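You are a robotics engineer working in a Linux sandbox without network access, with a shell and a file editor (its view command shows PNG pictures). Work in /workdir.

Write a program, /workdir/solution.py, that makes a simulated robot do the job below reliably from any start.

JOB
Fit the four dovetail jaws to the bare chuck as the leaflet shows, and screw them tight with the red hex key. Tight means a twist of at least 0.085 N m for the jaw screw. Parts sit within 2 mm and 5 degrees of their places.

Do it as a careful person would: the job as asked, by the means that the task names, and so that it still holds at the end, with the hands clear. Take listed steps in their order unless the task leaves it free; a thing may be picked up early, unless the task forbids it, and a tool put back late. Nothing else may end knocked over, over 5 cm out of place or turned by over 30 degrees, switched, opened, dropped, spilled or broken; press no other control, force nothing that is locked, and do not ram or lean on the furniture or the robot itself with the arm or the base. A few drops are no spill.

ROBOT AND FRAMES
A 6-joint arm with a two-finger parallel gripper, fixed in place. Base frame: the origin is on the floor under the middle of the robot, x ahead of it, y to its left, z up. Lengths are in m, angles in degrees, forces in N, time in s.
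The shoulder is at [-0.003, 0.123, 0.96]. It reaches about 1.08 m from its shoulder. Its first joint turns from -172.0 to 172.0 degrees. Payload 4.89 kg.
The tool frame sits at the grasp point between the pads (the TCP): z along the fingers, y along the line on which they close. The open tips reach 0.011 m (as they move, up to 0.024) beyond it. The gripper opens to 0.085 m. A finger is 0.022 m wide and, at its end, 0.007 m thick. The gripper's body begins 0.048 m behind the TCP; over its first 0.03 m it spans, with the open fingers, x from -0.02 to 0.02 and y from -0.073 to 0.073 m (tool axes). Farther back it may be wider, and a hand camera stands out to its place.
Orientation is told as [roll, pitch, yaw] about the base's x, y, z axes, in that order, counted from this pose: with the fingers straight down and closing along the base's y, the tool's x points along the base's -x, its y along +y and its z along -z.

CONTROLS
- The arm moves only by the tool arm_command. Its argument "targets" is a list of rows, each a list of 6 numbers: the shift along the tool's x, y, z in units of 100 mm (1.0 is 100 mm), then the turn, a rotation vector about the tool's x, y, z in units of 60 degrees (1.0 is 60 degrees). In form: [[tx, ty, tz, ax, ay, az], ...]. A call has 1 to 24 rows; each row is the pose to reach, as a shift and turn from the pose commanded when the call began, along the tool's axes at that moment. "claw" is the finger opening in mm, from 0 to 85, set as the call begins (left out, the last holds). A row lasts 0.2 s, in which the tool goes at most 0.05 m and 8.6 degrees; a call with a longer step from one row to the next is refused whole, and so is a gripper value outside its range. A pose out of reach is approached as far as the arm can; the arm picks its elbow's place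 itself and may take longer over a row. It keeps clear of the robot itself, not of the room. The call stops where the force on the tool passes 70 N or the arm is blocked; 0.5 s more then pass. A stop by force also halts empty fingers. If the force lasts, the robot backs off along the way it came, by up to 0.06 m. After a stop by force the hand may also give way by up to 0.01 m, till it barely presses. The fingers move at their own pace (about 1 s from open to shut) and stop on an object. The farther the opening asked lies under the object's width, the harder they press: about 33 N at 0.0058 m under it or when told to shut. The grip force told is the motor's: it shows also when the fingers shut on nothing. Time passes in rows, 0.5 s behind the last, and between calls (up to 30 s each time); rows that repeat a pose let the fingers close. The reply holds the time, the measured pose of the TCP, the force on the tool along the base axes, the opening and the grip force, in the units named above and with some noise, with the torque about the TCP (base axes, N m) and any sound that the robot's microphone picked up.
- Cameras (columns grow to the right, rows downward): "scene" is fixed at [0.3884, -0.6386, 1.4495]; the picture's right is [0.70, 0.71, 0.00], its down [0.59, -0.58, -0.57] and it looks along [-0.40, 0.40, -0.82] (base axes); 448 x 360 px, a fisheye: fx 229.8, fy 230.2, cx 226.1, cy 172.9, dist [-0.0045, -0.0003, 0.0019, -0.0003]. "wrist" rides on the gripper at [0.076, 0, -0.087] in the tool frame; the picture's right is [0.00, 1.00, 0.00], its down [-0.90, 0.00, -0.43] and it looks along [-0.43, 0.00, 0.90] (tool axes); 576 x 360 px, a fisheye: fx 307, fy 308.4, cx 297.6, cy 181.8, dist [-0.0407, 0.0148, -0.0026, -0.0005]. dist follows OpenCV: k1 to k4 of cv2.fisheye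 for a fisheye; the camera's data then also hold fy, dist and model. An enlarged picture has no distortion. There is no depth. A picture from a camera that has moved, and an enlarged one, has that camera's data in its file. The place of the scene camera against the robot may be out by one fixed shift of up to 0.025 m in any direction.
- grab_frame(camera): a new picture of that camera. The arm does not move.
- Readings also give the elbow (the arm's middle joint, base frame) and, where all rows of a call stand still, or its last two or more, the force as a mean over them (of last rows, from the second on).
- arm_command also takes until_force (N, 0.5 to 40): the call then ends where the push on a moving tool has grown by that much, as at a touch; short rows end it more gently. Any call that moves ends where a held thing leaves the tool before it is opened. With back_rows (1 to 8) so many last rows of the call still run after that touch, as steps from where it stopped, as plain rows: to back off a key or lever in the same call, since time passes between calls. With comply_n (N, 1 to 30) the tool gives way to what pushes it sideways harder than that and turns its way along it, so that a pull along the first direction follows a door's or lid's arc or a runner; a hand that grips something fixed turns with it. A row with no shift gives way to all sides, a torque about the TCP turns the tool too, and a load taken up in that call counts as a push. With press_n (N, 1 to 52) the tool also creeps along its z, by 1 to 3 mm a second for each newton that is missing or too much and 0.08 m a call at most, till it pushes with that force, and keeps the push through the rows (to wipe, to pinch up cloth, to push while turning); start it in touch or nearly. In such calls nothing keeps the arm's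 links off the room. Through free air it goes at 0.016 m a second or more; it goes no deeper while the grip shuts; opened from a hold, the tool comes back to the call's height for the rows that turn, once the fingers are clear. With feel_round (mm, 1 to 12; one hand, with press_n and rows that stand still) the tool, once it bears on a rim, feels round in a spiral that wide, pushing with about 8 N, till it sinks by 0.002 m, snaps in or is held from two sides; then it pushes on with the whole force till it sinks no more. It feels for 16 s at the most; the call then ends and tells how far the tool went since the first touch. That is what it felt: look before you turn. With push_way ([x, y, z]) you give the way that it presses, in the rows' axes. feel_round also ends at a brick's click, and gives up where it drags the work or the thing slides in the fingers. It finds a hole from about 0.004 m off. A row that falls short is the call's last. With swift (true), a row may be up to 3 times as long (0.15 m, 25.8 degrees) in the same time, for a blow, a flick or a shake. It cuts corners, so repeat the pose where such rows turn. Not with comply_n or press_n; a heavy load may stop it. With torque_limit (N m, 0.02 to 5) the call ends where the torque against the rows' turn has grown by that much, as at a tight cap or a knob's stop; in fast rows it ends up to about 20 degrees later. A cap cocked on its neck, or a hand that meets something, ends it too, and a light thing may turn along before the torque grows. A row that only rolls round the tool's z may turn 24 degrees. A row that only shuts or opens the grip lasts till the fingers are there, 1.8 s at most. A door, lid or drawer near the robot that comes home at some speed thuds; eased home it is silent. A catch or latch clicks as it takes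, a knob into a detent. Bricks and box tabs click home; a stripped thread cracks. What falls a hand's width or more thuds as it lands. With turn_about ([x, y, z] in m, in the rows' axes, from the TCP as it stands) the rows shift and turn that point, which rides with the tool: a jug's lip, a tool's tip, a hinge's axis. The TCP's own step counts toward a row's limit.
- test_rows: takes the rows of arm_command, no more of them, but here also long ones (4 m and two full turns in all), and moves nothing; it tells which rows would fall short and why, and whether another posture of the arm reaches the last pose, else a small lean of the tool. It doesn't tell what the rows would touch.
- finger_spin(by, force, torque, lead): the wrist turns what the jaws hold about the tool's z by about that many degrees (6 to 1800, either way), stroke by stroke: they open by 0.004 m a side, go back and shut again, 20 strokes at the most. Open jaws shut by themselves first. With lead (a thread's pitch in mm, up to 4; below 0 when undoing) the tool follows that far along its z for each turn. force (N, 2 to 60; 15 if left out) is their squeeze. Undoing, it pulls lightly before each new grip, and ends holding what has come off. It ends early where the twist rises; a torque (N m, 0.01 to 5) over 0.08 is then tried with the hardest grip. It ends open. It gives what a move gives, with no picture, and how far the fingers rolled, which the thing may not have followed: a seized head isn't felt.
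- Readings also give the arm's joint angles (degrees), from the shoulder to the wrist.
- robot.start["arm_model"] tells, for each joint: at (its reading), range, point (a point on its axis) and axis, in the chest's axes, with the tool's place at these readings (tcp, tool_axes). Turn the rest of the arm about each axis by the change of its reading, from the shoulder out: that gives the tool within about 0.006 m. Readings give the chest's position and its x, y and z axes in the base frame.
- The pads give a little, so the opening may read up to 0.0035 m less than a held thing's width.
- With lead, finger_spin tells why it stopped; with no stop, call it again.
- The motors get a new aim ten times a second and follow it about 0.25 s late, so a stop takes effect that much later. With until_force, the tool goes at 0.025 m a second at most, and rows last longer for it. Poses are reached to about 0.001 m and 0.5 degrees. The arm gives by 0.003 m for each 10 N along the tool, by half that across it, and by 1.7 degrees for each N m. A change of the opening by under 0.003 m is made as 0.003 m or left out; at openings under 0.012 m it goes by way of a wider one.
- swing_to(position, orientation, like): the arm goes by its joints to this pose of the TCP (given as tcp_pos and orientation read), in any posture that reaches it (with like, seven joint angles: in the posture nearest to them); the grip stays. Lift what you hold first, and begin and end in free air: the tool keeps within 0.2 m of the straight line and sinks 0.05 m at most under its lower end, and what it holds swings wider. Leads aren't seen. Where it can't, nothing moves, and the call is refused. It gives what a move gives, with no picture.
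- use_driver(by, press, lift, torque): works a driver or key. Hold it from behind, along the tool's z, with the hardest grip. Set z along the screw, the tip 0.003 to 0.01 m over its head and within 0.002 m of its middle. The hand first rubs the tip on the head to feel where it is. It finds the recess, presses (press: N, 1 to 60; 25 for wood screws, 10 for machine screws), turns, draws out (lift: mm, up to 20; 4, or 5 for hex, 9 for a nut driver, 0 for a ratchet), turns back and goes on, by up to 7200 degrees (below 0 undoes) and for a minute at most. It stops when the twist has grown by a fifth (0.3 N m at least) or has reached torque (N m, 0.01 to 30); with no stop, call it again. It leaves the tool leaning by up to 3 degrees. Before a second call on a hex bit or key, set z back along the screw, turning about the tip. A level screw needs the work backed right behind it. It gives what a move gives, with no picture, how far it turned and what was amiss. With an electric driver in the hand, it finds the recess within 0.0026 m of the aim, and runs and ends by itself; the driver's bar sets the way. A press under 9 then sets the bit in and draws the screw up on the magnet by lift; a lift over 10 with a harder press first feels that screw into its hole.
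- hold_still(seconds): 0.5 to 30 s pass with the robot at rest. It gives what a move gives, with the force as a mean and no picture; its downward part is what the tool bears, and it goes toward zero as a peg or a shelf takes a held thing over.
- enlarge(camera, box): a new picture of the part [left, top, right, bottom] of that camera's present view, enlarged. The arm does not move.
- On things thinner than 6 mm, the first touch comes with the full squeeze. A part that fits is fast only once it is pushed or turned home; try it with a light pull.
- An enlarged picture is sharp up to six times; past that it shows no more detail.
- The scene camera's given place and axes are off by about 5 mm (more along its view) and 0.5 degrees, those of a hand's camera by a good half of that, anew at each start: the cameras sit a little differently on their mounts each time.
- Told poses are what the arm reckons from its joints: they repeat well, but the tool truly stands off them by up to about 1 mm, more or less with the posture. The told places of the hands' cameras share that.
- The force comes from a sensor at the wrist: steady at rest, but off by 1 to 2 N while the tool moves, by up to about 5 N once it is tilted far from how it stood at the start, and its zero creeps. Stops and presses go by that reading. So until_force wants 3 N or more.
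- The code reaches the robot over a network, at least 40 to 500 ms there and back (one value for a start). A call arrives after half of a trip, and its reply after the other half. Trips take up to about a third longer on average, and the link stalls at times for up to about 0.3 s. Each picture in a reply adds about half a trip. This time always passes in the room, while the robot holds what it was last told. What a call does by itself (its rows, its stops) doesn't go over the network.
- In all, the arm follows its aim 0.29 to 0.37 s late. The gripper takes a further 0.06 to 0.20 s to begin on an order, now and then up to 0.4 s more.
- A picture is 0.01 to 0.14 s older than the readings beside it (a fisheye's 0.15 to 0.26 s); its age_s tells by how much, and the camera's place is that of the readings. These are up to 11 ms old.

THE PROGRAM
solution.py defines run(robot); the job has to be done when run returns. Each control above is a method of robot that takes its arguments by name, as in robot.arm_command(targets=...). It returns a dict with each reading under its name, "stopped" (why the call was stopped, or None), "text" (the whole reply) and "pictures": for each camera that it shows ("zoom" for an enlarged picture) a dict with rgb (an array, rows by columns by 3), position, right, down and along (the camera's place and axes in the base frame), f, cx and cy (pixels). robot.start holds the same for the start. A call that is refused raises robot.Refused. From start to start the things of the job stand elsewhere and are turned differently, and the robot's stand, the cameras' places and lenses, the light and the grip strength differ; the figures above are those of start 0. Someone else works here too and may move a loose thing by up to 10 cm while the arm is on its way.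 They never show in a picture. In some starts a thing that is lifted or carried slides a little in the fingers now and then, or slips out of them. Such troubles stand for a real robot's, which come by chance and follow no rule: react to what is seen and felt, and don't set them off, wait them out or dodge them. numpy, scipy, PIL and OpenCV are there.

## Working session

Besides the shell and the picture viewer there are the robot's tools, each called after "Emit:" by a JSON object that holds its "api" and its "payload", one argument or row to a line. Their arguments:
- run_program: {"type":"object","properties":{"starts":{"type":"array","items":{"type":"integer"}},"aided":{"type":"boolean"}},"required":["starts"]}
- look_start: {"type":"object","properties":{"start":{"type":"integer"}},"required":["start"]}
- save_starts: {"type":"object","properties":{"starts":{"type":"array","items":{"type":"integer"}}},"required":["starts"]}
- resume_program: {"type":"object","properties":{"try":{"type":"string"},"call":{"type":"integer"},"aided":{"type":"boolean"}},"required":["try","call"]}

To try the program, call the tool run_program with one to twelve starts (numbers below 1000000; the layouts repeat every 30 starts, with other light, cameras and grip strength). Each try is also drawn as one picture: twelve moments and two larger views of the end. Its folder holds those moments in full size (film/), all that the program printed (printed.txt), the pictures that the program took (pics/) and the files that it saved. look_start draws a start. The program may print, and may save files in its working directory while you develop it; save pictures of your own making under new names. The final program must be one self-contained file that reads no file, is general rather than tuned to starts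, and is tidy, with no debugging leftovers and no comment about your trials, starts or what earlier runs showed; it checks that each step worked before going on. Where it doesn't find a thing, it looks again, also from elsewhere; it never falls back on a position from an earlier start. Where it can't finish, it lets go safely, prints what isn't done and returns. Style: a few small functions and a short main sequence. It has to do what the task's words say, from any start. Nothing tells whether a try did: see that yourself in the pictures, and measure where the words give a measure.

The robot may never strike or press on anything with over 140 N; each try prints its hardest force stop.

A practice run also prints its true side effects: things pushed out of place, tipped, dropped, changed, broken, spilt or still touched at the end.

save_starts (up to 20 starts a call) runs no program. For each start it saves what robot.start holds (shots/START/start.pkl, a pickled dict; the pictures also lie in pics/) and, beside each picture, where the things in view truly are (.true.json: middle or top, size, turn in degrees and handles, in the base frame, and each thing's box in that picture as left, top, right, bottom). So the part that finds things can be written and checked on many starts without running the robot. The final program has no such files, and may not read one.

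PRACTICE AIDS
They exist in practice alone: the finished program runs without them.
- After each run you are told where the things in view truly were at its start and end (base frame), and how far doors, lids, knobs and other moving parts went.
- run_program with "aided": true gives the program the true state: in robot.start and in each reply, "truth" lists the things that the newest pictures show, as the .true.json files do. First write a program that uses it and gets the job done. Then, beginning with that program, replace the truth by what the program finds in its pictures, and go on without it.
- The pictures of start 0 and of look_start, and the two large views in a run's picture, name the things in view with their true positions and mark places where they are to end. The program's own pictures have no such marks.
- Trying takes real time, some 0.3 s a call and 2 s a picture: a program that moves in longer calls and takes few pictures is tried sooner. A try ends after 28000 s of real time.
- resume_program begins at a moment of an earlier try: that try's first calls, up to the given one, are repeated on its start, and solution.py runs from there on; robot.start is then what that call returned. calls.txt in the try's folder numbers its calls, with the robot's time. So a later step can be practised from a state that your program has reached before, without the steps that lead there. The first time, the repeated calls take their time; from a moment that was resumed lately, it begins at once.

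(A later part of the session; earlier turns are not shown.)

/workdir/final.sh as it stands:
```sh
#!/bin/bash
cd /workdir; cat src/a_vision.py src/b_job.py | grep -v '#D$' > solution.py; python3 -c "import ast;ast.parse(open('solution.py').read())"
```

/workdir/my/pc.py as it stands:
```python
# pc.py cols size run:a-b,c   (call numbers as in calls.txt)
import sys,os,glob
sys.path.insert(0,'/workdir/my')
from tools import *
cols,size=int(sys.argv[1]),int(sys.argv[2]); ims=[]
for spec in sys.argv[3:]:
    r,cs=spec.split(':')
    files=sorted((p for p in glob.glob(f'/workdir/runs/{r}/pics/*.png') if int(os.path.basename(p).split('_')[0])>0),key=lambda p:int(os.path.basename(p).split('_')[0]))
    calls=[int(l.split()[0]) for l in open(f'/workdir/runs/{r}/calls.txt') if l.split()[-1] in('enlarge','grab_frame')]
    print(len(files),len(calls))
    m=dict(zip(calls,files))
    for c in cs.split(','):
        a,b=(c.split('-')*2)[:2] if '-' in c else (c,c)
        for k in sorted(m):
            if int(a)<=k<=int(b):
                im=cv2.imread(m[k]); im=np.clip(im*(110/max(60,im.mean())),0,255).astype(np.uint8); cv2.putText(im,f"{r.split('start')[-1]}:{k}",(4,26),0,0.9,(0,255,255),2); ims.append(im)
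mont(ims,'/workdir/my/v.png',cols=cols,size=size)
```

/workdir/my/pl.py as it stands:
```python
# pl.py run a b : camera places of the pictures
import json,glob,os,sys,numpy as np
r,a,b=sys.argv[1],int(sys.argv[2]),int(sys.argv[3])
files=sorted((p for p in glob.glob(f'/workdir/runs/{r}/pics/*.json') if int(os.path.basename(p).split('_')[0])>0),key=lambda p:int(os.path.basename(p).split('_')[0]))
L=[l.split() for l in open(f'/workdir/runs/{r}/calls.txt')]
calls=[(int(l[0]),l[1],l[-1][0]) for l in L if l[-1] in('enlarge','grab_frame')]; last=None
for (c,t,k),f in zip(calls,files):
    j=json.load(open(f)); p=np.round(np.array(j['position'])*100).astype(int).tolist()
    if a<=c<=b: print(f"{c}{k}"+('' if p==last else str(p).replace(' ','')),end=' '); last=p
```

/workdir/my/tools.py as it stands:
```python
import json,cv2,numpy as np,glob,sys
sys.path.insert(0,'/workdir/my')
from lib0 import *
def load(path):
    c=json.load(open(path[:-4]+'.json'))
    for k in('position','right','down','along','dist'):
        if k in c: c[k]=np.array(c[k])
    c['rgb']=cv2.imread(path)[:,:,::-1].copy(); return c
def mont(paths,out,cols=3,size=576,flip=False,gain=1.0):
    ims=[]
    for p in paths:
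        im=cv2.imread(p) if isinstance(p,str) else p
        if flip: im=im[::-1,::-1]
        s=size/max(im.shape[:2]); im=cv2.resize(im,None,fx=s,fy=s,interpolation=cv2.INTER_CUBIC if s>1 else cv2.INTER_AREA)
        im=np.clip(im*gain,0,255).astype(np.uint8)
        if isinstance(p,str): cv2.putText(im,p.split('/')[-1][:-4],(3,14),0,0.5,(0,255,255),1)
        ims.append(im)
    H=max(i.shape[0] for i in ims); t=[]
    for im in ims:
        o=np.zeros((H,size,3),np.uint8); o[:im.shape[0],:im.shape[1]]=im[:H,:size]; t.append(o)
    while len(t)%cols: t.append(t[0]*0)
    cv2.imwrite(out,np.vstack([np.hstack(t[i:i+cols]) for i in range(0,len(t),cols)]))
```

```bash
cd /workdir; grep -n "^##" runs/054_start154/log.txt | grep -v "read \|inspect" | cut -c1-170 | head -40; awk '/edge [1-9]/{f=1} f{print; n++} n>9{f=0;n=0; print "--"}' runs/054_start154/log.txt | cut -c1-210 | head -40
```

```text
5:## 4 t2 find_chuck 0.703 0.788 <783.6 74.0 818.0 0.0 0.0 -0.0>
17:## 15 t19 calibrate 0.793 <780.0 74.8 818.0 0.0 0.0 -0.2> <0.9 0.6 2.6 0.0 0.1 0.2>
21:## 18 t24 limits 0.264 (0.000 0.228)
22:## 18 t24 STATE fit_jawright
47:## 33 t39 plan jaw 1.224 <551.0 248.7 740.0 0.0 0.0 -10.8> <574.4 244.2 778.8 -180.0 0.0 -100.8> 24 0.000
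59:## 43 t57 edge 7 33
64:## 47 t63 measure jaw (0.820 0.820) <0.4 0.0 0.8 -0.3 -1.1 0.2>
70:## 52 t70 measure jaw (0.820 0.820) <0.3 -0.1 1.2 -0.3 -0.4 0.6>
78:## 59 t79 touch jaw (-0.385 0.291 -0.901)
80:## 60 t81 felt (-0.332 0.260 -0.885)
86:## 64 t88 STATE fit_jawleft
91:## 67 t94 plan jaw 1.189 <799.6 214.1 740.0 0.0 0.0 153.8> <778.3 224.6 778.8 -180.0 0.0 -116.2> 24 0.000
105:## 79 t114 MISHAP the fingers did not close on the jaw
112:## 84 t121 askew 0.592 <4.2 -0.0 9.5 2.8 8.0 10.3>
124:## 91 t127 plan jaw 1.141 <717.7 238.9 740.0 0.0 0.0 142.9> <698.7 253.3 778.8 180.0 0.0 -127.1> 24 0.000
137:## 102 t147 edge 0 0
140:## 104 t148 measure jaw (0.770 0.810) <0.1 0.3 0.4 0.5 -0.5 0.7>
147:## 110 t157 measure jaw (0.800 0.820) <0.1 0.3 0.7 0.6 -0.2 0.2>
152:## 114 t163 touch jaw (0.149 0.224 -0.829)
154:## 115 t164 felt (0.252 0.158 -0.915)
161:## 120 t172 STATE fit_jawfar
165:## 122 t176 plan jaw 1.399 <625.6 97.9 740.0 0.0 0.0 -5.4> <649.3 95.7 778.8 -180.0 0.0 -95.4> 24 0.000
177:## 132 t191 edge 0 0
180:## 134 t193 measure jaw (0.800 0.800) <0.1 0.1 0.9 -0.1 -1.0 0.4>
186:## 139 t198 measure jaw (0.860 0.860) <0.4 0.1 0.6 -0.3 -1.0 0.5>
191:## 143 t204 touch jaw (-0.182 0.437 -0.333)
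193:## 144 t205 felt (-0.211 0.639 -0.492)
200:## 149 t213 STATE fit_jawnear
204:## 151 t215 plan jaw 3.320 <869.0 108.1 740.0 0.0 0.0 -26.5> <890.3 97.4 778.8 -180.0 0.0 -116.5> 24 0.000
205:## 151 t215 Traceback (most recent call last):
## 43 t57 edge 7 33
44 arm {'n': 3} t58.2 p[0.5742, 0.2437, 0.7992] o[0.0, 0.0, 78.8] F[0.0, -0.4, -1.2] T[0.06, -0.01, -0.01] w0.0129 g25.4 j6 -67.1
45 arm {'until_force': 8, 'n': 5} t62.0 p[0.6446, 0.2436, 0.799] o[0.0, 0.0, 78.8] F[-0.8, -0.8, -0.8] T[0.11, -0.11, -0.01] w0.0129 g26.2 j6 -68.4
46 arm {'n': 3} t63.2 p[0.6447, 0.2434, 0.8344] o[0.0, 0.0, 78.8] F[-0.3, 0.0, -1.1] T[-0.01, -0.03, 0.0] w0.0129 g26.1 j6 -68.4
47 enl {'camera': 'wrist', 'box': [171, 120, 384, 333]} jaw [0.77, 0.228, 0.753] y154.0 t0 z[0.74, 0.767]; jaw [0.898, 0.093, 0.753] y-26.0 t0 z[0.74, 0.767]; jaw [0.658, 0.094, 0.753] y-5.0 t0 z[0.74, 0.767]; 
## 47 t63 measure jaw (0.820 0.820) <0.4 0.0 0.8 -0.3 -1.1 0.2>
48 arm {'n': 11} t66.4 p[0.7113, 0.1481, 0.8343] o[0.0, -0.2, 0.0] F[-1.1, -0.1, -0.8] T[0.01, -0.15, -0.01] w0.0129 g25.8 j6 1.2
49 arm {'n': 3} t67.7 p[0.7108, 0.148, 0.9122] o[0.0, -0.1, 0.1] F[-0.7, -0.3, -1.3] T[0.05, -0.12, -0.01] w0.0129 g25.9 j6 1.1
50 arm {'n': 4} t69.4 p[0.7805, 0.0512, 0.911] o[0.3, 0.1, 0.1] F[-0.6, 0.1, -0.8] T[-0.02, -0.09, -0.01] w0.0129 g26.0 j6 -6.8
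51 arm {'n': 2} t70.4 p[0.7797, 0.0507, 0.8998] o[-0.2, 0.9, 0.1] F[-0.3, -0.7, -0.2] T[0.11, -0.06, 0.01] w0.0129 g25.7 j6 -6.7
--
```

```bash
cd /workdir && ./final.sh && rm -rf src_v14 && cp -r src src_v14 && cp solution.py src_v14/solution_final.py && awk 'length>130' solution.py; grep -c "dbg\|truth\|open(\|save_state" solution.py; md5sum solution.py; wc -l solution.py
```

```text
0
6022b313d3121d3cf4c561f49a58cf38  solution.py
1217 solution.py
```

Emit:
{"api": "run_program", "payload": {
  "starts": [155,156,157,158,159]
}}

```text
start 155: the program ran to its end; ended at 1480 s after 552 calls; force stops 0; side effects: none; picture: runs/055_start155/film.png
truly, at the start (base frame, m): dovetail jaw middle [0.779, 0.361, 0.753], turned -119.0 degrees; dovetail jaw middle [0.587, 0.318, 0.753], turned 15.0 degrees; dovetail jaw middle [0.626, 0.086, 0.753], turned -131.0 degrees; dovetail jaw middle [0.87, 0.364, 0.753], turned -2.0 degrees
truly, at the end (base frame, m): dovetail jaw middle [0.813, 0.225, 0.829], turned 0.0 degrees; dovetail jaw middle [0.78, 0.258, 0.829], turned 90.0 degrees; dovetail jaw middle [0.78, 0.192, 0.829], turned -89.0 degrees; dovetail jaw middle [0.747, 0.225, 0.829], turned -179.0 degrees; jaw screw middle [0.741, 0.225, 0.823], turned 164.0 degrees; jaw screw middle [0.78, 0.264, 0.823], turned -85.0 degrees; jaw screw middle [0.78, 0.186, 0.823], turned 33.0 degrees; red hex key middle [0.899, 0.018, 0.797], turned -95.0 degrees; screw rack middle [0.8, 0.029, 0.758], turned -95.0 degrees; chuck jaws leaflet middle [1.116, 0.243, 0.873], turned -89.0 degrees
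truly, parts that move: postal carton left bottom flap turns from 90 (shut) to 0 (open) degrees: 0 at the start, 0 to 0 on the way, 0 at the end; postal carton left wall turns from 90 (shut) to 0 (open) degrees: 2 at the start, 2 to 2 on the way, 2 at the end; postal carton front bottom flap turns from 90 (shut) to 0 (open) degrees: 0 at the start, 0 to 0 on the way, 0 at the end; postal carton left top flap turns from 90 (shut) to 0 (open) degrees: 0 at the start, 0 to 0 on the way, 0 at the end; postal carton front top flap turns from 90 (shut) to 0 (open) degrees: 0 at the start, 0 to 0 on the way, 0 at the end
Trying again: the fingers did not close on the jaw.
All four jaws are fitted and screwed tight, and the key is back in the rack.

start 156: the program ran to its end; ended at 1358 s after 488 calls; force stops 0; side effects: none; picture: runs/055_start156/film.png
truly, at the start (base frame, m): dovetail jaw middle [0.921, 0.209, 0.753], turned 95.0 degrees; dovetail jaw middle [0.651, 0.257, 0.753], turned -35.0 degrees; dovetail jaw middle [0.674, 0.405, 0.753], turned -64.0 degrees; dovetail jaw middle [0.762, 0.432, 0.753], turned 135.0 degrees; jaw screw middle [0.629, 0.07, 0.774], turned 172.0 degrees; jaw screw middle [0.675, 0.064, 0.774], turned 172.0 degrees; purpleheart ring box middle [0.62, -0.135, 0.76], turned -90.0 degrees; miniature volcano bowl middle [0.62, -0.05, 0.751], turned -70.0 degrees; cherry egg cup middle [0.705, -0.05, 0.76], turned -90.0 degrees; walnut napkin ring middle [0.705, -0.135, 0.756], turned -90.0 degrees; postal carton left bottom flap middle [0.645, -0.27, 0.748], turned to 0.0 degrees (shut 90.0, open 0.0); screw rack middle [0.72, 0.058, 0.758], turned -98.0 degrees; red hex key middle [0.819, 0.045, 0.797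], turned -98.0 degrees; postal carton front bottom flap middle [0.641, -0.3, 0.742], turned to 0.0 degrees (shut 90.0, open 0.0); address label middle [0.85, -0.1, 0.815], turned -90.0 degrees; postal carton left wall middle [0.73, -0.27, 0.748], turned to 2.0 degrees (shut 90.0, open 0.0)
truly, at the end (base frame, m): dovetail jaw middle [0.747, 0.225, 0.829], turned -180.0 degrees; dovetail jaw middle [0.813, 0.225, 0.829], turned 0.0 degrees; dovetail jaw middle [0.78, 0.193, 0.829], turned -90.0 degrees; dovetail jaw middle [0.78, 0.258, 0.829], turned 90.0 degrees; jaw screw middle [0.741, 0.225, 0.823], turned 147.0 degrees; jaw screw middle [0.819, 0.225, 0.823], turned 162.0 degrees; jaw screw middle [0.78, 0.264, 0.823], turned -124.0 degrees; jaw screw middle [0.78, 0.186, 0.823], turned 67.0 degrees; red hex key middle [0.818, 0.048, 0.797], turned -98.0 degrees; screw rack middle [0.718, 0.058, 0.758], turned -98.0 degrees; chuck jaws leaflet middle [1.091, 0.184, 0.873], turned -86.0 degrees
truly, parts that move: postal carton left bottom flap turns from 90 (shut) to 0 (open) degrees: 0 at the start, 0 to 0 on the way, 0 at the end; postal carton front bottom flap turns from 90 (shut) to 0 (open) degrees: 0 at the start, 0 to 0 on the way, 0 at the end; postal carton left wall turns from 90 (shut) to 0 (open) degrees: 2 at the start, 2 to 2 on the way, 2 at the end
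All four jaws are fitted and screwed tight, and the key is back in the rack.

start 157: the program ran to its end; ended at 1628 s after 569 calls; force stops 0; side effects: none; picture: runs/055_start157/film.png
truly, at the start (base frame, m): dovetail jaw middle [0.436, 0.554, 0.753], turned -94.0 degrees; dovetail jaw middle [0.592, 0.773, 0.753], turned 15.0 degrees; dovetail jaw middle [0.31, 0.602, 0.753], turned 57.0 degrees; dovetail jaw middle [0.48, 0.904, 0.753], turned -124.0 degrees; jaw screw middle [0.514, 0.444, 0.774], turned -130.0 degrees; jaw screw middle [0.543, 0.479, 0.774], turned -130.0 degrees; jaw screw middle [0.572, 0.515, 0.774], turned -130.0 degrees; red hex key middle [0.636, 0.592, 0.797], turned -40.0 degrees; miniature volcano bowl middle [0.58, 0.368, 0.751], turned -25.0 degrees; screw rack middle [0.572, 0.515, 0.758], turned -40.0 degrees; cherry egg cup middle [0.64, 0.428, 0.76], turned -45.0 degrees; purpleheart ring box middle [0.64, 0.308, 0.76], turned -45.0 degrees; walnut napkin ring middle [0.7, 0.368, 0.756], turned -45.0 degrees; address label middle [0.778, 0.495, 0.815], turned -45.0 degrees; label feeder middle [0.796, 0.514, 0.777], turned -45.0 degrees
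truly, at the end (base frame, m): dovetail jaw middle [0.522, 0.652, 0.829], turned -44.0 degrees; dovetail jaw middle [0.521, 0.698, 0.829], turned 45.0 degrees; dovetail jaw middle [0.475, 0.699, 0.828], turned 135.0 degrees; dovetail jaw middle [0.475, 0.652, 0.829], turned -135.0 degrees; jaw screw middle [0.471, 0.648, 0.823], turned -100.0 degrees; jaw screw middle [0.526, 0.703, 0.823], turned -150.0 degrees; jaw screw middle [0.471, 0.703, 0.823], turned -74.0 degrees; jaw screw middle [0.526, 0.648, 0.823], turned 117.0 degrees; red hex key middle [0.636, 0.592, 0.797], turned -39.0 degrees; screw rack middle [0.572, 0.515, 0.758], turned -40.0 degrees; chuck jaws leaflet middle [0.782, 0.874, 0.873], turned -43.0 degrees
All four jaws are fitted and screwed tight, and the key is back in the rack.

start 158: the program ran to its end; ended at 1699 s after 537 calls; force stops 0; side effects: none; picture: runs/055_start158/film.png
truly, at the start (base frame, m): dovetail jaw middle [0.883, 0.236, 0.753], turned 9.0 degrees; dovetail jaw middle [0.892, 0.054, 0.753], turned 162.0 degrees; dovetail jaw middle [0.576, 0.19, 0.753], turned 175.0 degrees; dovetail jaw middle [0.73, 0.32, 0.753], turned 119.0 degrees; miniature volcano bowl middle [0.62, -0.15, 0.751], turned -70.0 degrees; screw rack middle [0.763, -0.053, 0.758], turned -92.0 degrees; cherry egg cup middle [0.705, -0.15, 0.76], turned -90.0 degrees; red hex key middle [0.863, -0.056, 0.797], turned -92.0 degrees; purpleheart ring box middle [0.62, -0.235, 0.76], turned -90.0 degrees; walnut napkin ring middle [0.705, -0.235, 0.756], turned -90.0 degrees
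truly, at the end (base frame, m): dovetail jaw middle [0.78, 0.092, 0.829], turned -90.0 degrees; dovetail jaw middle [0.747, 0.125, 0.829], turned -180.0 degrees; dovetail jaw middle [0.813, 0.125, 0.829], turned 0.0 degrees; dovetail jaw middle [0.78, 0.158, 0.829], turned 90.0 degrees; jaw screw middle [0.741, 0.125, 0.823], turned 152.0 degrees; jaw screw middle [0.819, 0.125, 0.823], turned 153.0 degrees; jaw screw middle [0.78, 0.164, 0.823], turned -112.0 degrees; jaw screw middle [0.78, 0.086, 0.823], turned 65.0 degrees; red hex key middle [0.865, -0.057, 0.797], turned -92.0 degrees; chuck jaws leaflet middle [1.075, 0.118, 0.873], turned -84.0 degrees; screw rack middle [0.763, -0.053, 0.758], turned -92.0 degrees
truly, parts that move: postal carton left top flap turns from 90 (shut) to 0 (open) degrees: 0 at the start, 0 to 0 on the way, 0 at the end
All four jaws are fitted and screwed tight, and the key is back in the rack.

start 159: the program ran to its end; ended at 1684 s after 607 calls; force stops 0; side effects: none; picture: runs/055_start159/film.png
truly, at the start (base frame, m): dovetail jaw middle [0.548, 0.18, 0.753], turned -125.0 degrees; dovetail jaw middle [0.57, 0.321, 0.753], turned -157.0 degrees; dovetail jaw middle [0.637, 0.229, 0.753], turned 143.0 degrees; dovetail jaw middle [0.787, 0.395, 0.753], turned -162.0 degrees
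truly, at the end (base frame, m): dovetail jaw middle [0.73, 0.142, 0.829], turned -90.0 degrees; dovetail jaw middle [0.73, 0.207, 0.829], turned 90.0 degrees; dovetail jaw middle [0.697, 0.175, 0.829], turned -180.0 degrees; dovetail jaw middle [0.763, 0.175, 0.829], turned 0.0 degrees; jaw screw middle [0.769, 0.175, 0.823], turned 159.0 degrees; jaw screw middle [0.73, 0.214, 0.823], turned -118.0 degrees; jaw screw middle [0.73, 0.136, 0.823], turned 66.0 degrees; jaw screw middle [0.691, 0.175, 0.823], turned 144.0 degrees; red hex key middle [0.814, 0.072, 0.797], turned -71.0 degrees; screw rack middle [0.721, 0.039, 0.758], turned -71.0 degrees; chuck jaws leaflet middle [1.019, 0.15, 0.873], turned -84.0 degrees
truly, parts that move: postal carton left wall turns from 90 (shut) to 0 (open) degrees: 2 at the start, 2 to 2 on the way, 2 at the end
Trying again: the fingers did not close on the jaw.
All four jaws are fitted and screwed tight, and the key is back in the rack.
```

```bash
cd /workdir && md5sum solution.py src_v14/solution_final.py && ls runs | tail -6 && cat my/fin.py && python3 my/fin.py 055_start155 055_start156 055_start157 055_start158 055_start159; ls my | tr '\n' ' '; grep -ln "torque" my/*.py
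```

```text
6022b313d3121d3cf4c561f49a58cf38  solution.py
6022b313d3121d3cf4c561f49a58cf38  src_v14/solution_final.py
054_start154
055_start155
055_start156
055_start157
055_start158
055_start159
# last close-up of each screw, per run
import sys; sys.path.insert(0,'/workdir/my')
from tools import *
import glob,os,json
ims=[]
for r in sys.argv[1:]:
    files=sorted((p for p in glob.glob(f'/workdir/runs/{r}/pics/*.png') if int(os.path.basename(p).split('_')[0])>0),key=lambda p:int(os.path.basename(p).split('_')[0]))
    L=[l.split() for l in open(f'/workdir/runs/{r}/calls.txt')]
    calls=[int(l[0]) for l in L if l[-1] in('enlarge','grab_frame')]; m=dict(zip(calls,files))
    last={}
    for l in L:
        if l[-1]=='use_driver':
            nxt=[c for c in calls if c>int(l[0])][0]; j=json.load(open(m[nxt][:-3]+'json'))
            if j['f']>1100:
                p=np.array(j['position'][:2]); k=next((k for k in last if np.hypot(*(p-k))<0.02),tuple(p)); last[k]=nxt
    row=list(last.values())[:4]; row+= [None]*(4-len(row))
    for c in row+[calls[-1]]:
        im=cv2.imread(m[c]) if c else np.zeros((100,100,3),np.uint8); im=np.clip(im*(110/max(60,im.mean())),0,255).astype(np.uint8); cv2.putText(im,f"{r.split('start')[-1]}:{c}",(4,40),0,1.4,(0,255,255),3); ims.append(im)
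mont(ims,'/workdir/my/v.png',cols=5,size=200)
cal.pkl cal2.py cap150.py collect.py collect_drop.py dg.py drop.py e1.py e2.py e80.py e81.py ed.py fallen.pkl fin.py final_e1941.py geo1.py geo2.py geo3.py lead146.pkl lead149.pkl lg.py lib0.py mkcal.py mkresume.py mkstate.py mont0.png mont1.png monts.png nofind.py o3.py off.py pc.py pl.py poses.pkl probe.py probe86.py pv.py pw.py resume.py show.py state121.pkl stop.py t1.py t10.py t11.py t12.py t13.py t14.py t15.py t16.py t17.py t18.py t19.py t2.py t20.py t21.py t22.py t23.py t24.py t25.py t26.py t27.py t28.py t29.py t3.py t30.py t31.py t32.py t33.py t34.py t35.py t36.py t37.py t38.py t39.py t4.py t40.py t41.py t42.py t43.py t44.py t45.py t46.py t47.py t48.py t49.py t5.py t50.py t51.py t52.py t53.py t54.py t55.py t56.py t57.py t58.pkl t58.py t59.py t6.py t60.py t61.py t62.py t63.py t64.py t65.py t66.py t67.py t68.py t69.py t7.py t70.py t71.py t8.py t80.py t9.py test_drop.py test_screws.py tools.py v.png v2.png v3.png x.npy my/e1.py
my/final_e1941.py
my/lib0.py
```

View /workdir/my/v.png

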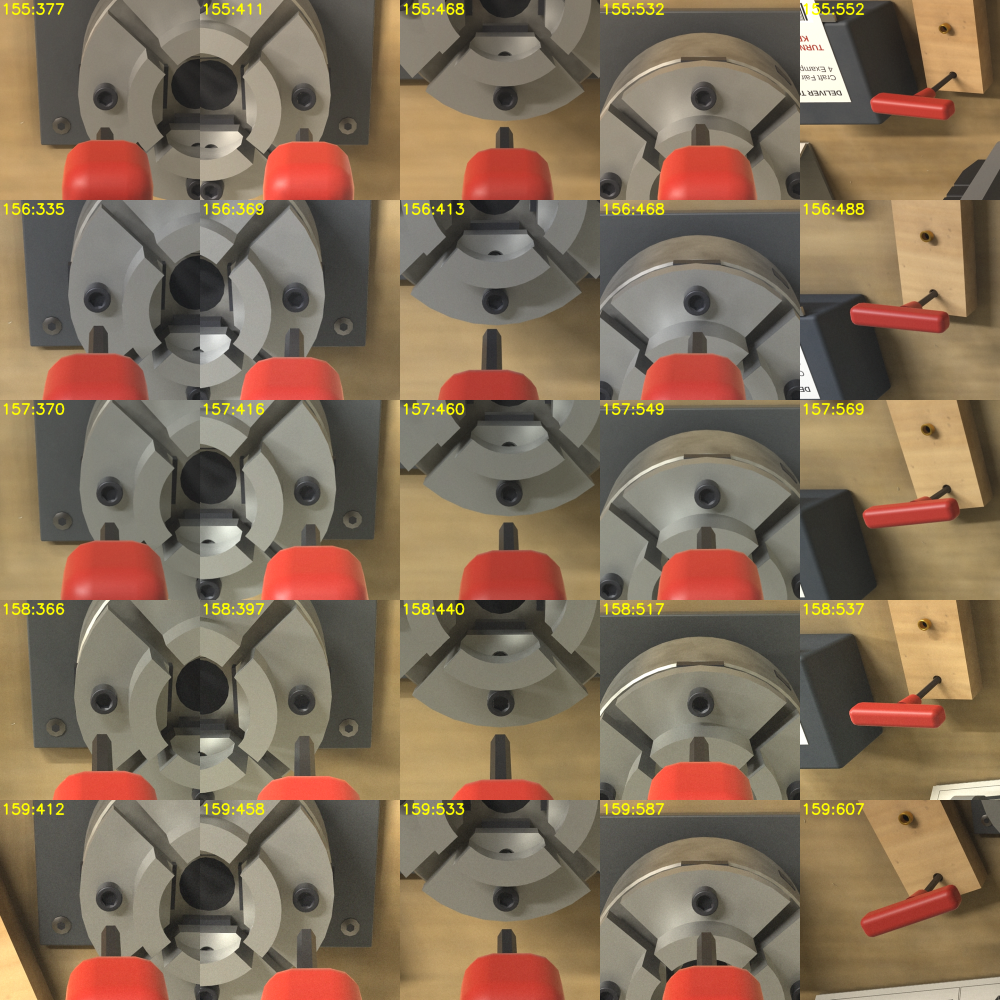

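```bash
cd /workdir && ls runs | grep -n 137; for d in runs/*137*; do echo $d; ls $d; done; d=$(ls -d runs/*137* | tail -1); sed -n '/^def _run\|^def restore\|development only/,$p' $d/solution.py | tail -45; cat $d/printed.txt | tail; grep -n use_driver runs/055_start157/calls.txt; sed -n '536,556p' runs/055_start157/calls.txt
```

```text
167:048_start137
170:049_start137
runs/048_start137
calls.txt
film
film.png
pics
printed.txt
solution.py
runs/049_start137
calls.txt
film
film.png
pics
printed.txt
solution.py
2 hand -17.5 Tz 0.01 Fz 1.1 screw {-76.0}
3 hand -19.5 Tz 0.01 Fz 1.2 screw {-76.0}
4 hand -21.4 Tz 0.19 Fz 1.6 screw {-77.0}
5 hand -23.4 Tz 0.23 Fz 1.2 screw {-78.0}
6 hand -25.3 Tz 0.25 Fz 1.6 screw {-80.0}
7 hand -27.6 Tz 0.24 Fz 1.4 screw {-82.0}
8 hand -29.4 Tz 0.28 Fz 0.8 screw {-84.0}
9 hand -31.3 Tz 0.3 Fz 0.9 screw {-86.0}
10 hand -33.5 Tz 0.28 Fz 0.8 screw {-88.0}
11 hand -35.5 Tz 0.33 Fz 0.7 screw {-90.0}
347:347 692.0 s use_driver
356:356 763.8 s use_driver
367:367 789.1 s use_driver
379:379 874.4 s use_driver
390:390 950.4 s use_driver
401:401 977.0 s use_driver
413:413 1007.4 s use_driver
425:425 1088.4 s use_driver
436:436 1160.8 s use_driver
447:447 1205.3 s use_driver
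457:457 1230.5 s use_driver
469:469 1309.0 s use_driver
480:480 1387.7 s use_driver
491:491 1464.7 s use_driver
534:534 1554.2 s use_driver
546:546 1588.2 s use_driver
536 1557.3 s arm_command
537 1557.8 s enlarge
538 1559.4 s arm_command
539 1559.8 s enlarge
540 1567.1 s arm_command
541 1568.5 s arm_command
542 1569.9 s arm_command
543 1571.3 s arm_command
544 1573.2 s arm_command
545 1574.6 s arm_command
546 1588.2 s use_driver
547 1589.6 s arm_command
548 1593.0 s arm_command
549 1593.4 s enlarge
550 1597.0 s arm_command
551 1598.6 s arm_command
552 1599.1 s enlarge
553 1600.6 s arm_command
554 1601.0 s enlarge
555 1603.5 s arm_command
556 1605.5 s arm_command
```

```bash
cd /workdir && tail -42 runs/049_start137/solution.py; cat runs/049_start137/printed.txt | head -40; ls shots | tr '\n' ' '
```

```text
import numpy as np
def run(robot):
    r = robot.hold_still(seconds=0.5)
    here = np.array(r["tcp_pos"][:2])
    def show(tag):
        r = robot.hold_still(seconds=0.5)
        things = robot.grab_frame(camera="wrist")["truth"] + robot.grab_frame(camera="scene")["truth"]
        yaws = {t["yaw"] for t in things if t["name"] == "jaw screw" and np.hypot(*(np.array(t["centre"][:2]) - here)) < 0.015}
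        print(tag, "hand", r["orientation"][2], "Tz", r["wrist_torque"][2], "Fz", r["wrist_force"][2], "screw", yaws)
        return r["wrist_torque"][2]
    show("as left")
    robot.arm_command(targets=[[0, 0, 0, 0, 0, -k / 60] for k in (3, 6, 6)])
    base = show("eased")
    for k in range(22):
        robot.arm_command(targets=[[0, 0, 0, 0, 0, a / 60] for a in (1, 2, 2)])
        if abs(show(k) - base) > 0.45:
            break
as left hand -17.3 Tz -0.17 Fz 1.1 screw {-82.0}
eased hand -11.2 Tz -0.13 Fz 1.0 screw {-76.0}
0 hand -13.3 Tz 0.0 Fz 0.9 screw {-76.0}
1 hand -15.5 Tz 0.0 Fz 1.2 screw {-76.0}
2 hand -17.5 Tz 0.01 Fz 1.1 screw {-76.0}
3 hand -19.5 Tz 0.01 Fz 1.2 screw {-76.0}
4 hand -21.4 Tz 0.19 Fz 1.6 screw {-77.0}
5 hand -23.4 Tz 0.23 Fz 1.2 screw {-78.0}
6 hand -25.3 Tz 0.25 Fz 1.6 screw {-80.0}
7 hand -27.6 Tz 0.24 Fz 1.4 screw {-82.0}
8 hand -29.4 Tz 0.28 Fz 0.8 screw {-84.0}
9 hand -31.3 Tz 0.3 Fz 0.9 screw {-86.0}
10 hand -33.5 Tz 0.28 Fz 0.8 screw {-88.0}
11 hand -35.5 Tz 0.33 Fz 0.7 screw {-90.0}
0 1 10 11 12 121 13 14 146 149 15 16 17 18 19 2 20 21 22 23 24 25 26 27 28 29 3 4 5 50 51 52 53 54 55 56 57 58 6 7 8 86 9 
```

Emit:
{"api": "save_starts", "payload": {
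  "starts": [157]
}}

```text
shots/157: start.pkl, pics/000_scene.true.json, pics/000_wrist.true.json
```

```bash
cd /workdir && cp runs/049_start137/solution.py my/twist.py && cp my/twist.py solution.py
```

```text
(no output)
```

Emit:
{"api": "resume_program", "payload": {
  "try": "055_start157",
  "call": 546,
  "aided": true
}}

```text
start 157: the program ran to its end; ended at 1617 s after 28 calls; force stops 0; side effects: cj key is still touched; picture: runs/057_start157/film.png
truly, at the start (base frame, m): dovetail jaw middle [0.436, 0.554, 0.753], turned -94.0 degrees; dovetail jaw middle [0.592, 0.773, 0.753], turned 15.0 degrees; dovetail jaw middle [0.31, 0.602, 0.753], turned 57.0 degrees; dovetail jaw middle [0.48, 0.904, 0.753], turned -124.0 degrees; jaw screw middle [0.514, 0.444, 0.774], turned -130.0 degrees; jaw screw middle [0.543, 0.479, 0.774], turned -130.0 degrees; jaw screw middle [0.572, 0.515, 0.774], turned -130.0 degrees; red hex key middle [0.636, 0.592, 0.797], turned -40.0 degrees; miniature volcano bowl middle [0.58, 0.368, 0.751], turned -25.0 degrees; screw rack middle [0.572, 0.515, 0.758], turned -40.0 degrees; cherry egg cup middle [0.64, 0.428, 0.76], turned -45.0 degrees; purpleheart ring box middle [0.64, 0.308, 0.76], turned -45.0 degrees; walnut napkin ring middle [0.7, 0.368, 0.756], turned -45.0 degrees; address label middle [0.778, 0.495, 0.815], turned -45.0 degrees; label feeder middle [0.796, 0.514, 0.777], turned -45.0 degrees
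truly, at the end (base frame, m): dovetail jaw middle [0.522, 0.652, 0.829], turned -44.0 degrees; dovetail jaw middle [0.521, 0.698, 0.829], turned 45.0 degrees; dovetail jaw middle [0.475, 0.699, 0.828], turned 135.0 degrees; dovetail jaw middle [0.475, 0.652, 0.829], turned -135.0 degrees; jaw screw middle [0.471, 0.648, 0.823], turned -99.0 degrees; jaw screw middle [0.526, 0.703, 0.823], turned -150.0 degrees; jaw screw middle [0.471, 0.703, 0.823], turned -74.0 degrees; jaw screw middle [0.526, 0.648, 0.823], turned 117.0 degrees; red hex key middle [0.471, 0.647, 0.881], turned -44.0 degrees; screw rack middle [0.572, 0.515, 0.758], turned -40.0 degrees; cherry egg cup middle [0.64, 0.428, 0.76], turned -45.0 degrees; miniature volcano bowl middle [0.58, 0.368, 0.751], turned -25.0 degrees; address label middle [0.778, 0.495, 0.815], turned -45.0 degrees; label feeder middle [0.796, 0.514, 0.777], turned -45.0 degrees; chuck jaws leaflet middle [0.782, 0.874, 0.873], turned -43.0 degrees; walnut napkin ring middle [0.7, 0.368, 0.756], turned -45.0 degrees
truly, parts that move: postal carton left wall turns from 90 (shut) to 0 (open) degrees: 2 at the start, 2 to 2 on the way, 2 at the end; postal carton left bottom flap turns from 90 (shut) to 0 (open) degrees: 0 at the start, 0 to 0 on the way, 0 at the end
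as left hand -40.3 Tz 0.02 Fz -0.6 screw {-100.0}
eased hand -34.6 Tz -0.2 Fz -0.5 screw {-99.0}
0 hand -36.1 Tz 0.03 Fz -0.7 screw {-99.0}
1 hand -38.1 Tz 0.04 Fz -0.9 screw {-99.0}
2 hand -40.2 Tz 0.03 Fz -0.4 screw {-99.0}
3 hand -42.3 Tz 0.01 Fz -1.0 screw {-99.0}
4 hand -44.3 Tz 0.26 Fz -0.5 screw {-99.0}
```

```bash
cd /workdir && ./final.sh && md5sum solution.py
```

```text
6022b313d3121d3cf4c561f49a58cf38  solution.py
```

Emit:
{"api": "run_program", "payload": {
  "starts": [160,161,162,163,164]
}}

```text
start 160: the program ran to its end; ended at 1425 s after 394 calls; force stops 0; side effects: none; picture: runs/058_start160/film.png
truly, at the start (base frame, m): dovetail jaw middle [0.914, 0.015, 0.753], turned -49.0 degrees; dovetail jaw middle [0.617, -0.068, 0.753], turned -47.0 degrees; dovetail jaw middle [0.651, 0.123, 0.753], turned -52.0 degrees; dovetail jaw middle [0.897, 0.106, 0.753], turned -115.0 degrees
truly, at the end (base frame, m): dovetail jaw middle [0.78, 0.058, 0.829], turned 90.0 degrees; dovetail jaw middle [0.142, 0.115, 0.059], turned -55.0 degrees; dovetail jaw middle [0.813, 0.025, 0.829], turned 1.0 degrees; dovetail jaw middle [0.78, -0.008, 0.829], turned -90.0 degrees; jaw screw middle [0.742, -0.157, 0.774], turned -155.0 degrees; jaw screw middle [0.784, -0.137, 0.774], turned -155.0 degrees; jaw screw middle [0.826, -0.118, 0.774], turned -155.0 degrees; jaw screw middle [0.867, -0.099, 0.774], turned -155.0 degrees; red hex key middle [0.916, -0.076, 0.797], turned -65.0 degrees; screw rack middle [0.826, -0.118, 0.758], turned -65.0 degrees; cherry egg cup middle [0.705, -0.25, 0.76], turned -90.0 degrees; miniature volcano bowl middle [0.62, -0.25, 0.751], turned -70.0 degrees; address label middle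 [0.85, -0.3, 0.815], turned -90.0 degrees; chuck jaws leaflet middle [1.076, -0.079, 0.873], turned -94.0 degrees; label feeder middle [0.876, -0.3, 0.777], turned -90.0 degrees; walnut napkin ring middle [0.705, -0.335, 0.756], turned -90.0 degrees
truly, parts that move: postal carton left bottom flap turns from 90 (shut) to 0 (open) degrees: 0 at the start, 0 to 0 on the way, 0 at the end; postal carton left wall turns from 90 (shut) to 0 (open) degrees: 2 at the start, 2 to 2 on the way, 2 at the end; postal carton front bottom flap turns from 90 (shut) to 0 (open) degrees: 0 at the start, 0 to 0 on the way, 0 at the end
Trying again: the jaw slipped out of the fingers.
Stopped: a jaw is nowhere to be seen. Not done:
- fit jaw (near)
- set screw (right)
- set screw (left)
- set screw (far)
- set screw (near)
- turn screw (right)
- turn screw (left)
- turn screw (far)
- turn screw (near)
- put key back

start 161: the program ran to its end; ended at 1411 s after 522 calls; force stops 0; side effects: none; picture: runs/058_start161/film.png
truly, at the start (base frame, m): dovetail jaw middle [0.625, 0.235, 0.753], turned 3.0 degrees; dovetail jaw middle [0.657, 0.039, 0.753], turned -21.0 degrees; dovetail jaw middle [0.902, 0.124, 0.753], turned 125.0 degrees; dovetail jaw middle [0.742, 0.223, 0.753], turned 147.0 degrees; miniature volcano bowl middle [0.62, -0.2, 0.751], turned -70.0 degrees; purpleheart ring box middle [0.62, -0.285, 0.76], turned -90.0 degrees; cherry egg cup middle [0.705, -0.2, 0.76], turned -90.0 degrees; walnut napkin ring middle [0.705, -0.285, 0.756], turned -90.0 degrees; address label middle [0.85, -0.25, 0.815], turned -90.0 degrees; screw rack middle [0.81, -0.113, 0.758], turned -93.0 degrees; postal carton left bottom flap middle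 [0.645, -0.42, 0.748], turned to 0.0 degrees (shut 90.0, open 0.0); red hex key middle [0.909, -0.119, 0.797], turned -93.0 degrees
truly, at the end (base frame, m): dovetail jaw middle [0.813, 0.075, 0.829], turned 0.0 degrees; dovetail jaw middle [0.78, 0.043, 0.829], turned -90.0 degrees; dovetail jaw middle [0.747, 0.075, 0.829], turned -180.0 degrees; dovetail jaw middle [0.78, 0.108, 0.829], turned 90.0 degrees; jaw screw middle [0.741, 0.075, 0.823], turned 175.0 degrees; jaw screw middle [0.78, 0.114, 0.823], turned -124.0 degrees; jaw screw middle [0.78, 0.036, 0.823], turned 68.0 degrees; red hex key middle [0.909, -0.118, 0.797], turned -93.0 degrees; screw rack middle [0.809, -0.113, 0.758], turned -93.0 degrees; chuck jaws leaflet middle [1.097, 0.084, 0.873], turned -87.0 degrees
truly, parts that move: postal carton left bottom flap turns from 90 (shut) to 0 (open) degrees: 0 at the start, 0 to 0 on the way, 0 at the end; postal carton left top flap turns from 90 (shut) to 0 (open) degrees: 0 at the start, 0 to 0 on the way, 0 at the end; postal carton left wall turns from 90 (shut) to 0 (open) degrees: 2 at the start, 2 to 2 on the way, 2 at the end
All four jaws are fitted and screwed tight, and the key is back in the rack.

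start 162: the program ran to its end; ended at 1542 s after 520 calls; force stops 0; side effects: none; picture: runs/058_start162/film.png
truly, at the start (base frame, m): dovetail jaw middle [0.568, 0.048, 0.753], turned -11.0 degrees; dovetail jaw middle [0.819, 0.179, 0.753], turned 12.0 degrees; dovetail jaw middle [0.638, 0.28, 0.753], turned 53.0 degrees; dovetail jaw middle [0.54, 0.144, 0.753], turned -19.0 degrees; jaw screw middle [0.551, -0.051, 0.774], turned 175.0 degrees; jaw screw middle [0.597, -0.055, 0.774], turned 175.0 degrees; jaw screw middle [0.642, -0.059, 0.774], turned 175.0 degrees; red hex key middle [0.742, -0.067, 0.797], turned -95.0 degrees; screw rack middle [0.642, -0.059, 0.758], turned -95.0 degrees; cherry egg cup middle [0.605, -0.15, 0.76], turned -90.0 degrees; miniature volcano bowl middle [0.52, -0.15, 0.751], turned -70.0 degrees; address label middle [0.75, -0.2, 0.815], turned -90.0 degrees; purpleheart ring box middle [0.52, -0.235, 0.76], turned -90.0 degrees; walnut napkin ring middle [0.605, -0.235, 0.756], turned -90.0 degrees; label feeder middle [0.776, -0.2, 0.777], turned -90.0 degrees
truly, at the end (base frame, m): dovetail jaw middle [0.647, 0.125, 0.829], turned -180.0 degrees; dovetail jaw middle [0.713, 0.125, 0.829], turned 0.0 degrees; dovetail jaw middle [0.68, 0.158, 0.829], turned 90.0 degrees; dovetail jaw middle [0.68, 0.092, 0.829], turned -90.0 degrees; jaw screw middle [0.641, 0.125, 0.823], turned 158.0 degrees; jaw screw middle [0.719, 0.125, 0.823], turned 154.0 degrees; jaw screw middle [0.68, 0.164, 0.823], turned -102.0 degrees; jaw screw middle [0.68, 0.086, 0.823], turned 65.0 degrees; red hex key middle [0.741, -0.07, 0.797], turned -95.0 degrees; screw rack middle [0.642, -0.059, 0.758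], turned -95.0 degrees; chuck jaws leaflet middle [1.025, 0.092, 0.873], turned -91.0 degrees
truly, parts that move: postal carton left bottom flap turns from 90 (shut) to 0 (open) degrees: 0 at the start, 0 to 0 on the way, 0 at the end; postal carton left wall turns from 90 (shut) to 0 (open) degrees: 2 at the start, 2 to 2 on the way, 2 at the end; postal carton left top flap turns from 90 (shut) to 0 (open) degrees: 0 at the start, 0 to 0 on the way, 0 at the end
All four jaws are fitted and screwed tight, and the key is back in the rack.

start 163: the program ran to its end; ended at 2202 s after 707 calls; force stops 0; side effects: none; picture: runs/058_start163/film.png
truly, at the start (base frame, m): dovetail jaw middle [0.7, 0.309, 0.753], turned -158.0 degrees; dovetail jaw middle [0.606, 0.389, 0.753], turned -128.0 degrees; dovetail jaw middle [0.881, 0.266, 0.753], turned 162.0 degrees; dovetail jaw middle [0.607, 0.167, 0.753], turned 16.0 degrees; purpleheart ring box middle [0.57, -0.185, 0.76], turned -90.0 degrees; postal carton left bottom flap middle [0.595, -0.32, 0.748], turned to 0.0 degrees (shut 90.0, open 0.0); postal carton front bottom flap middle [0.591, -0.35, 0.742], turned to 0.0 degrees (shut 90.0, open 0.0); walnut napkin ring middle [0.655, -0.185, 0.756], turned -90.0 degrees; postal carton left wall middle [0.68, -0.32, 0.748], turned to 2.0 degrees (shut 90.0, open 0.0); miniature volcano bowl middle [0.57, -0.1, 0.751], turned -70.0 degrees; cherry egg cup middle [0.655, -0.1, 0.76], turned -90.0 degrees; address label middle [0.8, -0.15, 0.815], turned -90.0 degrees; postal carton back bottom flap middle [0.591, -0.5, 0.751], turned to 0.0 degrees (shut 90.0, open 0.0); postal carton left top flap middle [0.765, -0.32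, 0.748], turned to 0.0 degrees (shut 90.0, open 0.0); postal carton front top flap middle [0.769, -0.35, 0.742], turned to 0.0 degrees (shut 90.0, open 0.0); postal carton back wall middle [0.68, -0.5, 0.751], turned to 178.0 degrees (shut 90.0, open 0.0)
truly, at the end (base frame, m): dovetail jaw middle [0.73, 0.142, 0.829], turned -90.0 degrees; dovetail jaw middle [0.698, 0.175, 0.829], turned 180.0 degrees; dovetail jaw middle [0.73, 0.207, 0.829], turned 91.0 degrees; dovetail jaw middle [0.763, 0.175, 0.829], turned 0.0 degrees; jaw screw middle [0.691, 0.175, 0.823], turned -178.0 degrees; jaw screw middle [0.769, 0.175, 0.823], turned 161.0 degrees; jaw screw middle [0.73, 0.214, 0.823], turned -119.0 degrees; jaw screw middle [0.73, 0.136, 0.823], turned 54.0 degrees; red hex key middle [0.86, 0.053, 0.797], turned -75.0 degrees; screw rack middle [0.764, 0.027, 0.758], turned -74.0 degrees; chuck jaws leaflet middle [1.04, 0.057, 0.873], turned -96.0 degrees
truly, parts that move: postal carton left bottom flap turns from 90 (shut) to 0 (open) degrees: 0 at the start, 0 to 0 on the way, 0 at the end; postal carton front bottom flap turns from 90 (shut) to 0 (open) degrees: 0 at the start, 0 to 0 on the way, 0 at the end; postal carton left wall turns from 90 (shut) to 0 (open) degrees: 2 at the start, 2 to 2 on the way, 2 at the end; postal carton back bottom flap turns from 90 (shut) to 0 (open) degrees: 0 at the start, 0 to 0 on the way, 0 at the end; postal carton left top flap turns from 90 (shut) to 0 (open) degrees: 0 at the start, 0 to 0 on the way, 0 at the end; postal carton front top flap turns from 90 (shut) to 0 (open) degrees: 0 at the start, 0 to 0 on the way, 0 at the end; postal carton back wall turns from 90 (shut) to 0 (open) degrees: 178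 at the start, 178 to 178 on the way, 178 at the end
All four jaws are fitted and screwed tight, and the key is back in the rack.

start 164: the program ran to its end; ended at 1684 s after 545 calls; force stops 0; side effects: none; picture: runs/058_start164/film.png
truly, at the start (base frame, m): dovetail jaw middle [0.735, 0.223, 0.753], turned -9.0 degrees; dovetail jaw middle [0.587, 0.302, 0.753], turned -148.0 degrees; dovetail jaw middle [0.679, 0.334, 0.753], turned -145.0 degrees; dovetail jaw middle [0.761, 0.098, 0.753], turned -45.0 degrees; jaw screw middle [0.481, -0.046, 0.774], turned -166.0 degrees; jaw screw middle [0.526, -0.035, 0.774], turned -166.0 degrees; jaw screw middle [0.57, -0.023, 0.774], turned -166.0 degrees; red hex key middle [0.667, 0.002, 0.797], turned -76.0 degrees; address label middle [0.7, -0.2, 0.815], turned -90.0 degrees; label feeder middle [0.726, -0.2, 0.777], turned -90.0 degrees; cherry egg cup middle [0.555, -0.15, 0.76], turned -90.0 degrees; screw rack middle [0.57, -0.023, 0.758], turned -76.0 degrees; walnut napkin ring middle [0.555, -0.235, 0.756], turned -90.0 degrees; miniature volcano bowl middle [0.47, -0.15, 0.751], turned -70.0 degrees; purpleheart ring box middle [0.47, -0.235, 0.76], turned -90.0 degrees; postal carton left wall middle [0.58, -0.37, 0.748], turned to 2.0 degrees (shut 90.0, open 0.0)
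truly, at the end (base frame, m): dovetail jaw middle [0.663, 0.125, 0.829], turned 0.0 degrees; dovetail jaw middle [0.63, 0.158, 0.829], turned 90.0 degrees; dovetail jaw middle [0.598, 0.125, 0.828], turned -180.0 degrees; dovetail jaw middle [0.63, 0.092, 0.829], turned -90.0 degrees; jaw screw middle [0.591, 0.125, 0.823], turned 155.0 degrees; jaw screw middle [0.669, 0.125, 0.823], turned 156.0 degrees; jaw screw middle [0.63, 0.164, 0.823], turned -114.0 degrees; jaw screw middle [0.63, 0.086, 0.823], turned 75.0 degrees; red hex key middle [0.667, 0.001, 0.797], turned -75.0 degrees; screw rack middle [0.57, -0.023, 0.758], turned -76.0 degrees; chuck jaws leaflet middle [0.959, 0.059, 0.873], turned -86.0 degrees
truly, parts that move: postal carton left wall turns from 90 (shut) to 0 (open) degrees: 2 at the start, 2 to 2 on the way, 2 at the end
All four jaws are fitted and screwed tight, and the key is back in the rack.
```

```bash
cd /workdir && md5sum solution.py src_v14/solution_final.py runs/058_start16*/solution.py runs/055_start155/solution.py | cut -c1-70 && python3 my/fin.py 058_start161 058_start162 058_start163 058_start164 && cp my/v.png my/v2.png; python3 my/pl.py 058_start160 1 240; echo; grep -n "" runs/058_start160/printed.txt | head -3
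```

```text
6022b313d3121d3cf4c561f49a58cf38  solution.py
6022b313d3121d3cf4c561f49a58cf38  src_v14/solution_final.py
6022b313d3121d3cf4c561f49a58cf38  runs/058_start160/solution.py
6022b313d3121d3cf4c561f49a58cf38  runs/058_start161/solution.py
6022b313d3121d3cf4c561f49a58cf38  runs/058_start162/solution.py
6022b313d3121d3cf4c561f49a58cf38  runs/058_start163/solution.py
6022b313d3121d3cf4c561f49a58cf38  runs/058_start164/solution.py
6022b313d3121d3cf4c561f49a58cf38  runs/055_start155/solution.py
1g[46,19,120] 3g[46,19,129] 4e 6e[66,8,105] 8e[67,-4,106] 10e[70,2,97] 12e[78,10,97] 15e[78,-5,97] 18g[70,5,119] 20e[78,-9,100] 23g[70,6,119] 24e 25e 26e 27e 28e 29e 30e 32g[52,5,119] 33e 38e[83,14,96] 46e[83,15,92] 52e[70,0,99] 64e[78,-9,100] 67e[78,14,100] 71e[67,-1,96] 81e[71,-1,92] 85e[78,15,100] 86e 89g[70,6,119] 90e 91e 92e 93e 94e 95e 97g[52,5,119] 98e 99e 100e 102g[60,17,119] 103e 104e 105e 107g[70,-10,119] 108e 109e 110e 112g[50,-7,119] 113e 114e 115e 116e 118e[68,3,101] 120e[67,10,101] 122e[73,15,101] 125e[74,-10,101] 127e[67,-6,101] 129e[68,1,101] 132e[87,-7,101] 134e[80,-11,101] 136e[74,-7,101] 138e[73,12,101] 140e[79,16,101] 142e[86,13,101] 145e[83,7,101] 147e[82,15,101] 149e[88,20,101] 151e[66,0,101] 153e[65,8,101] 155e[72,12,101] 158e[96,-9,101] 161e[90,3,101] 163e[97,-1,101] 166e[72,-7,101] 168e[66,-4,101] 170e[66,4,101] 175e[97,7,96] 183e[97,7,92] 189e[70,5,99] 201e[78,15,100] 203e[75,2,100] 207e[59,8,96] 215e[59,8,92] 220e[81,-5,99] 233e[75,3,100] 235e[66,2,100] 238g[70,5,119] 239e 240e 
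1:Trying again: the jaw slipped out of the fingers.
2:Stopped: a jaw is nowhere to be seen. Not done:
3:- fit jaw (near)
```

View /workdir/my/v2.png

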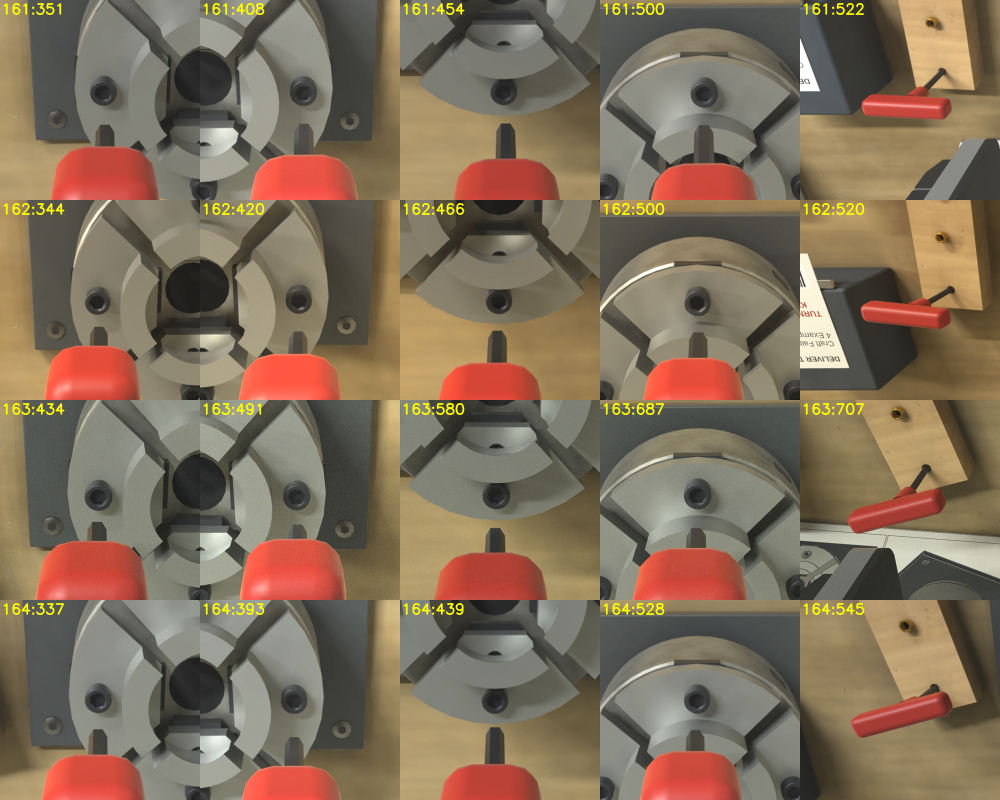

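```bash
cd /workdir && sed -n '68,86p' runs/058_start160/calls.txt | tr '\n' ';'; python3 my/pc.py 3 420 058_start160:32,71,81,85,89,97
```

```text
68 122.4 s arm_command;69 124.8 s arm_command;70 126.2 s arm_command;71 126.6 s enlarge;72 128.5 s arm_command;73 129.9 s arm_command;74 131.3 s arm_command;75 132.8 s arm_command;76 135.2 s arm_command;77 136.7 s arm_command;78 138.4 s arm_command;79 141.2 s arm_command;80 142.8 s arm_command;81 143.3 s enlarge;82 148.7 s arm_command;83 150.3 s arm_command;84 152.5 s arm_command;85 152.9 s enlarge;86 153.5 s enlarge;174 174
```

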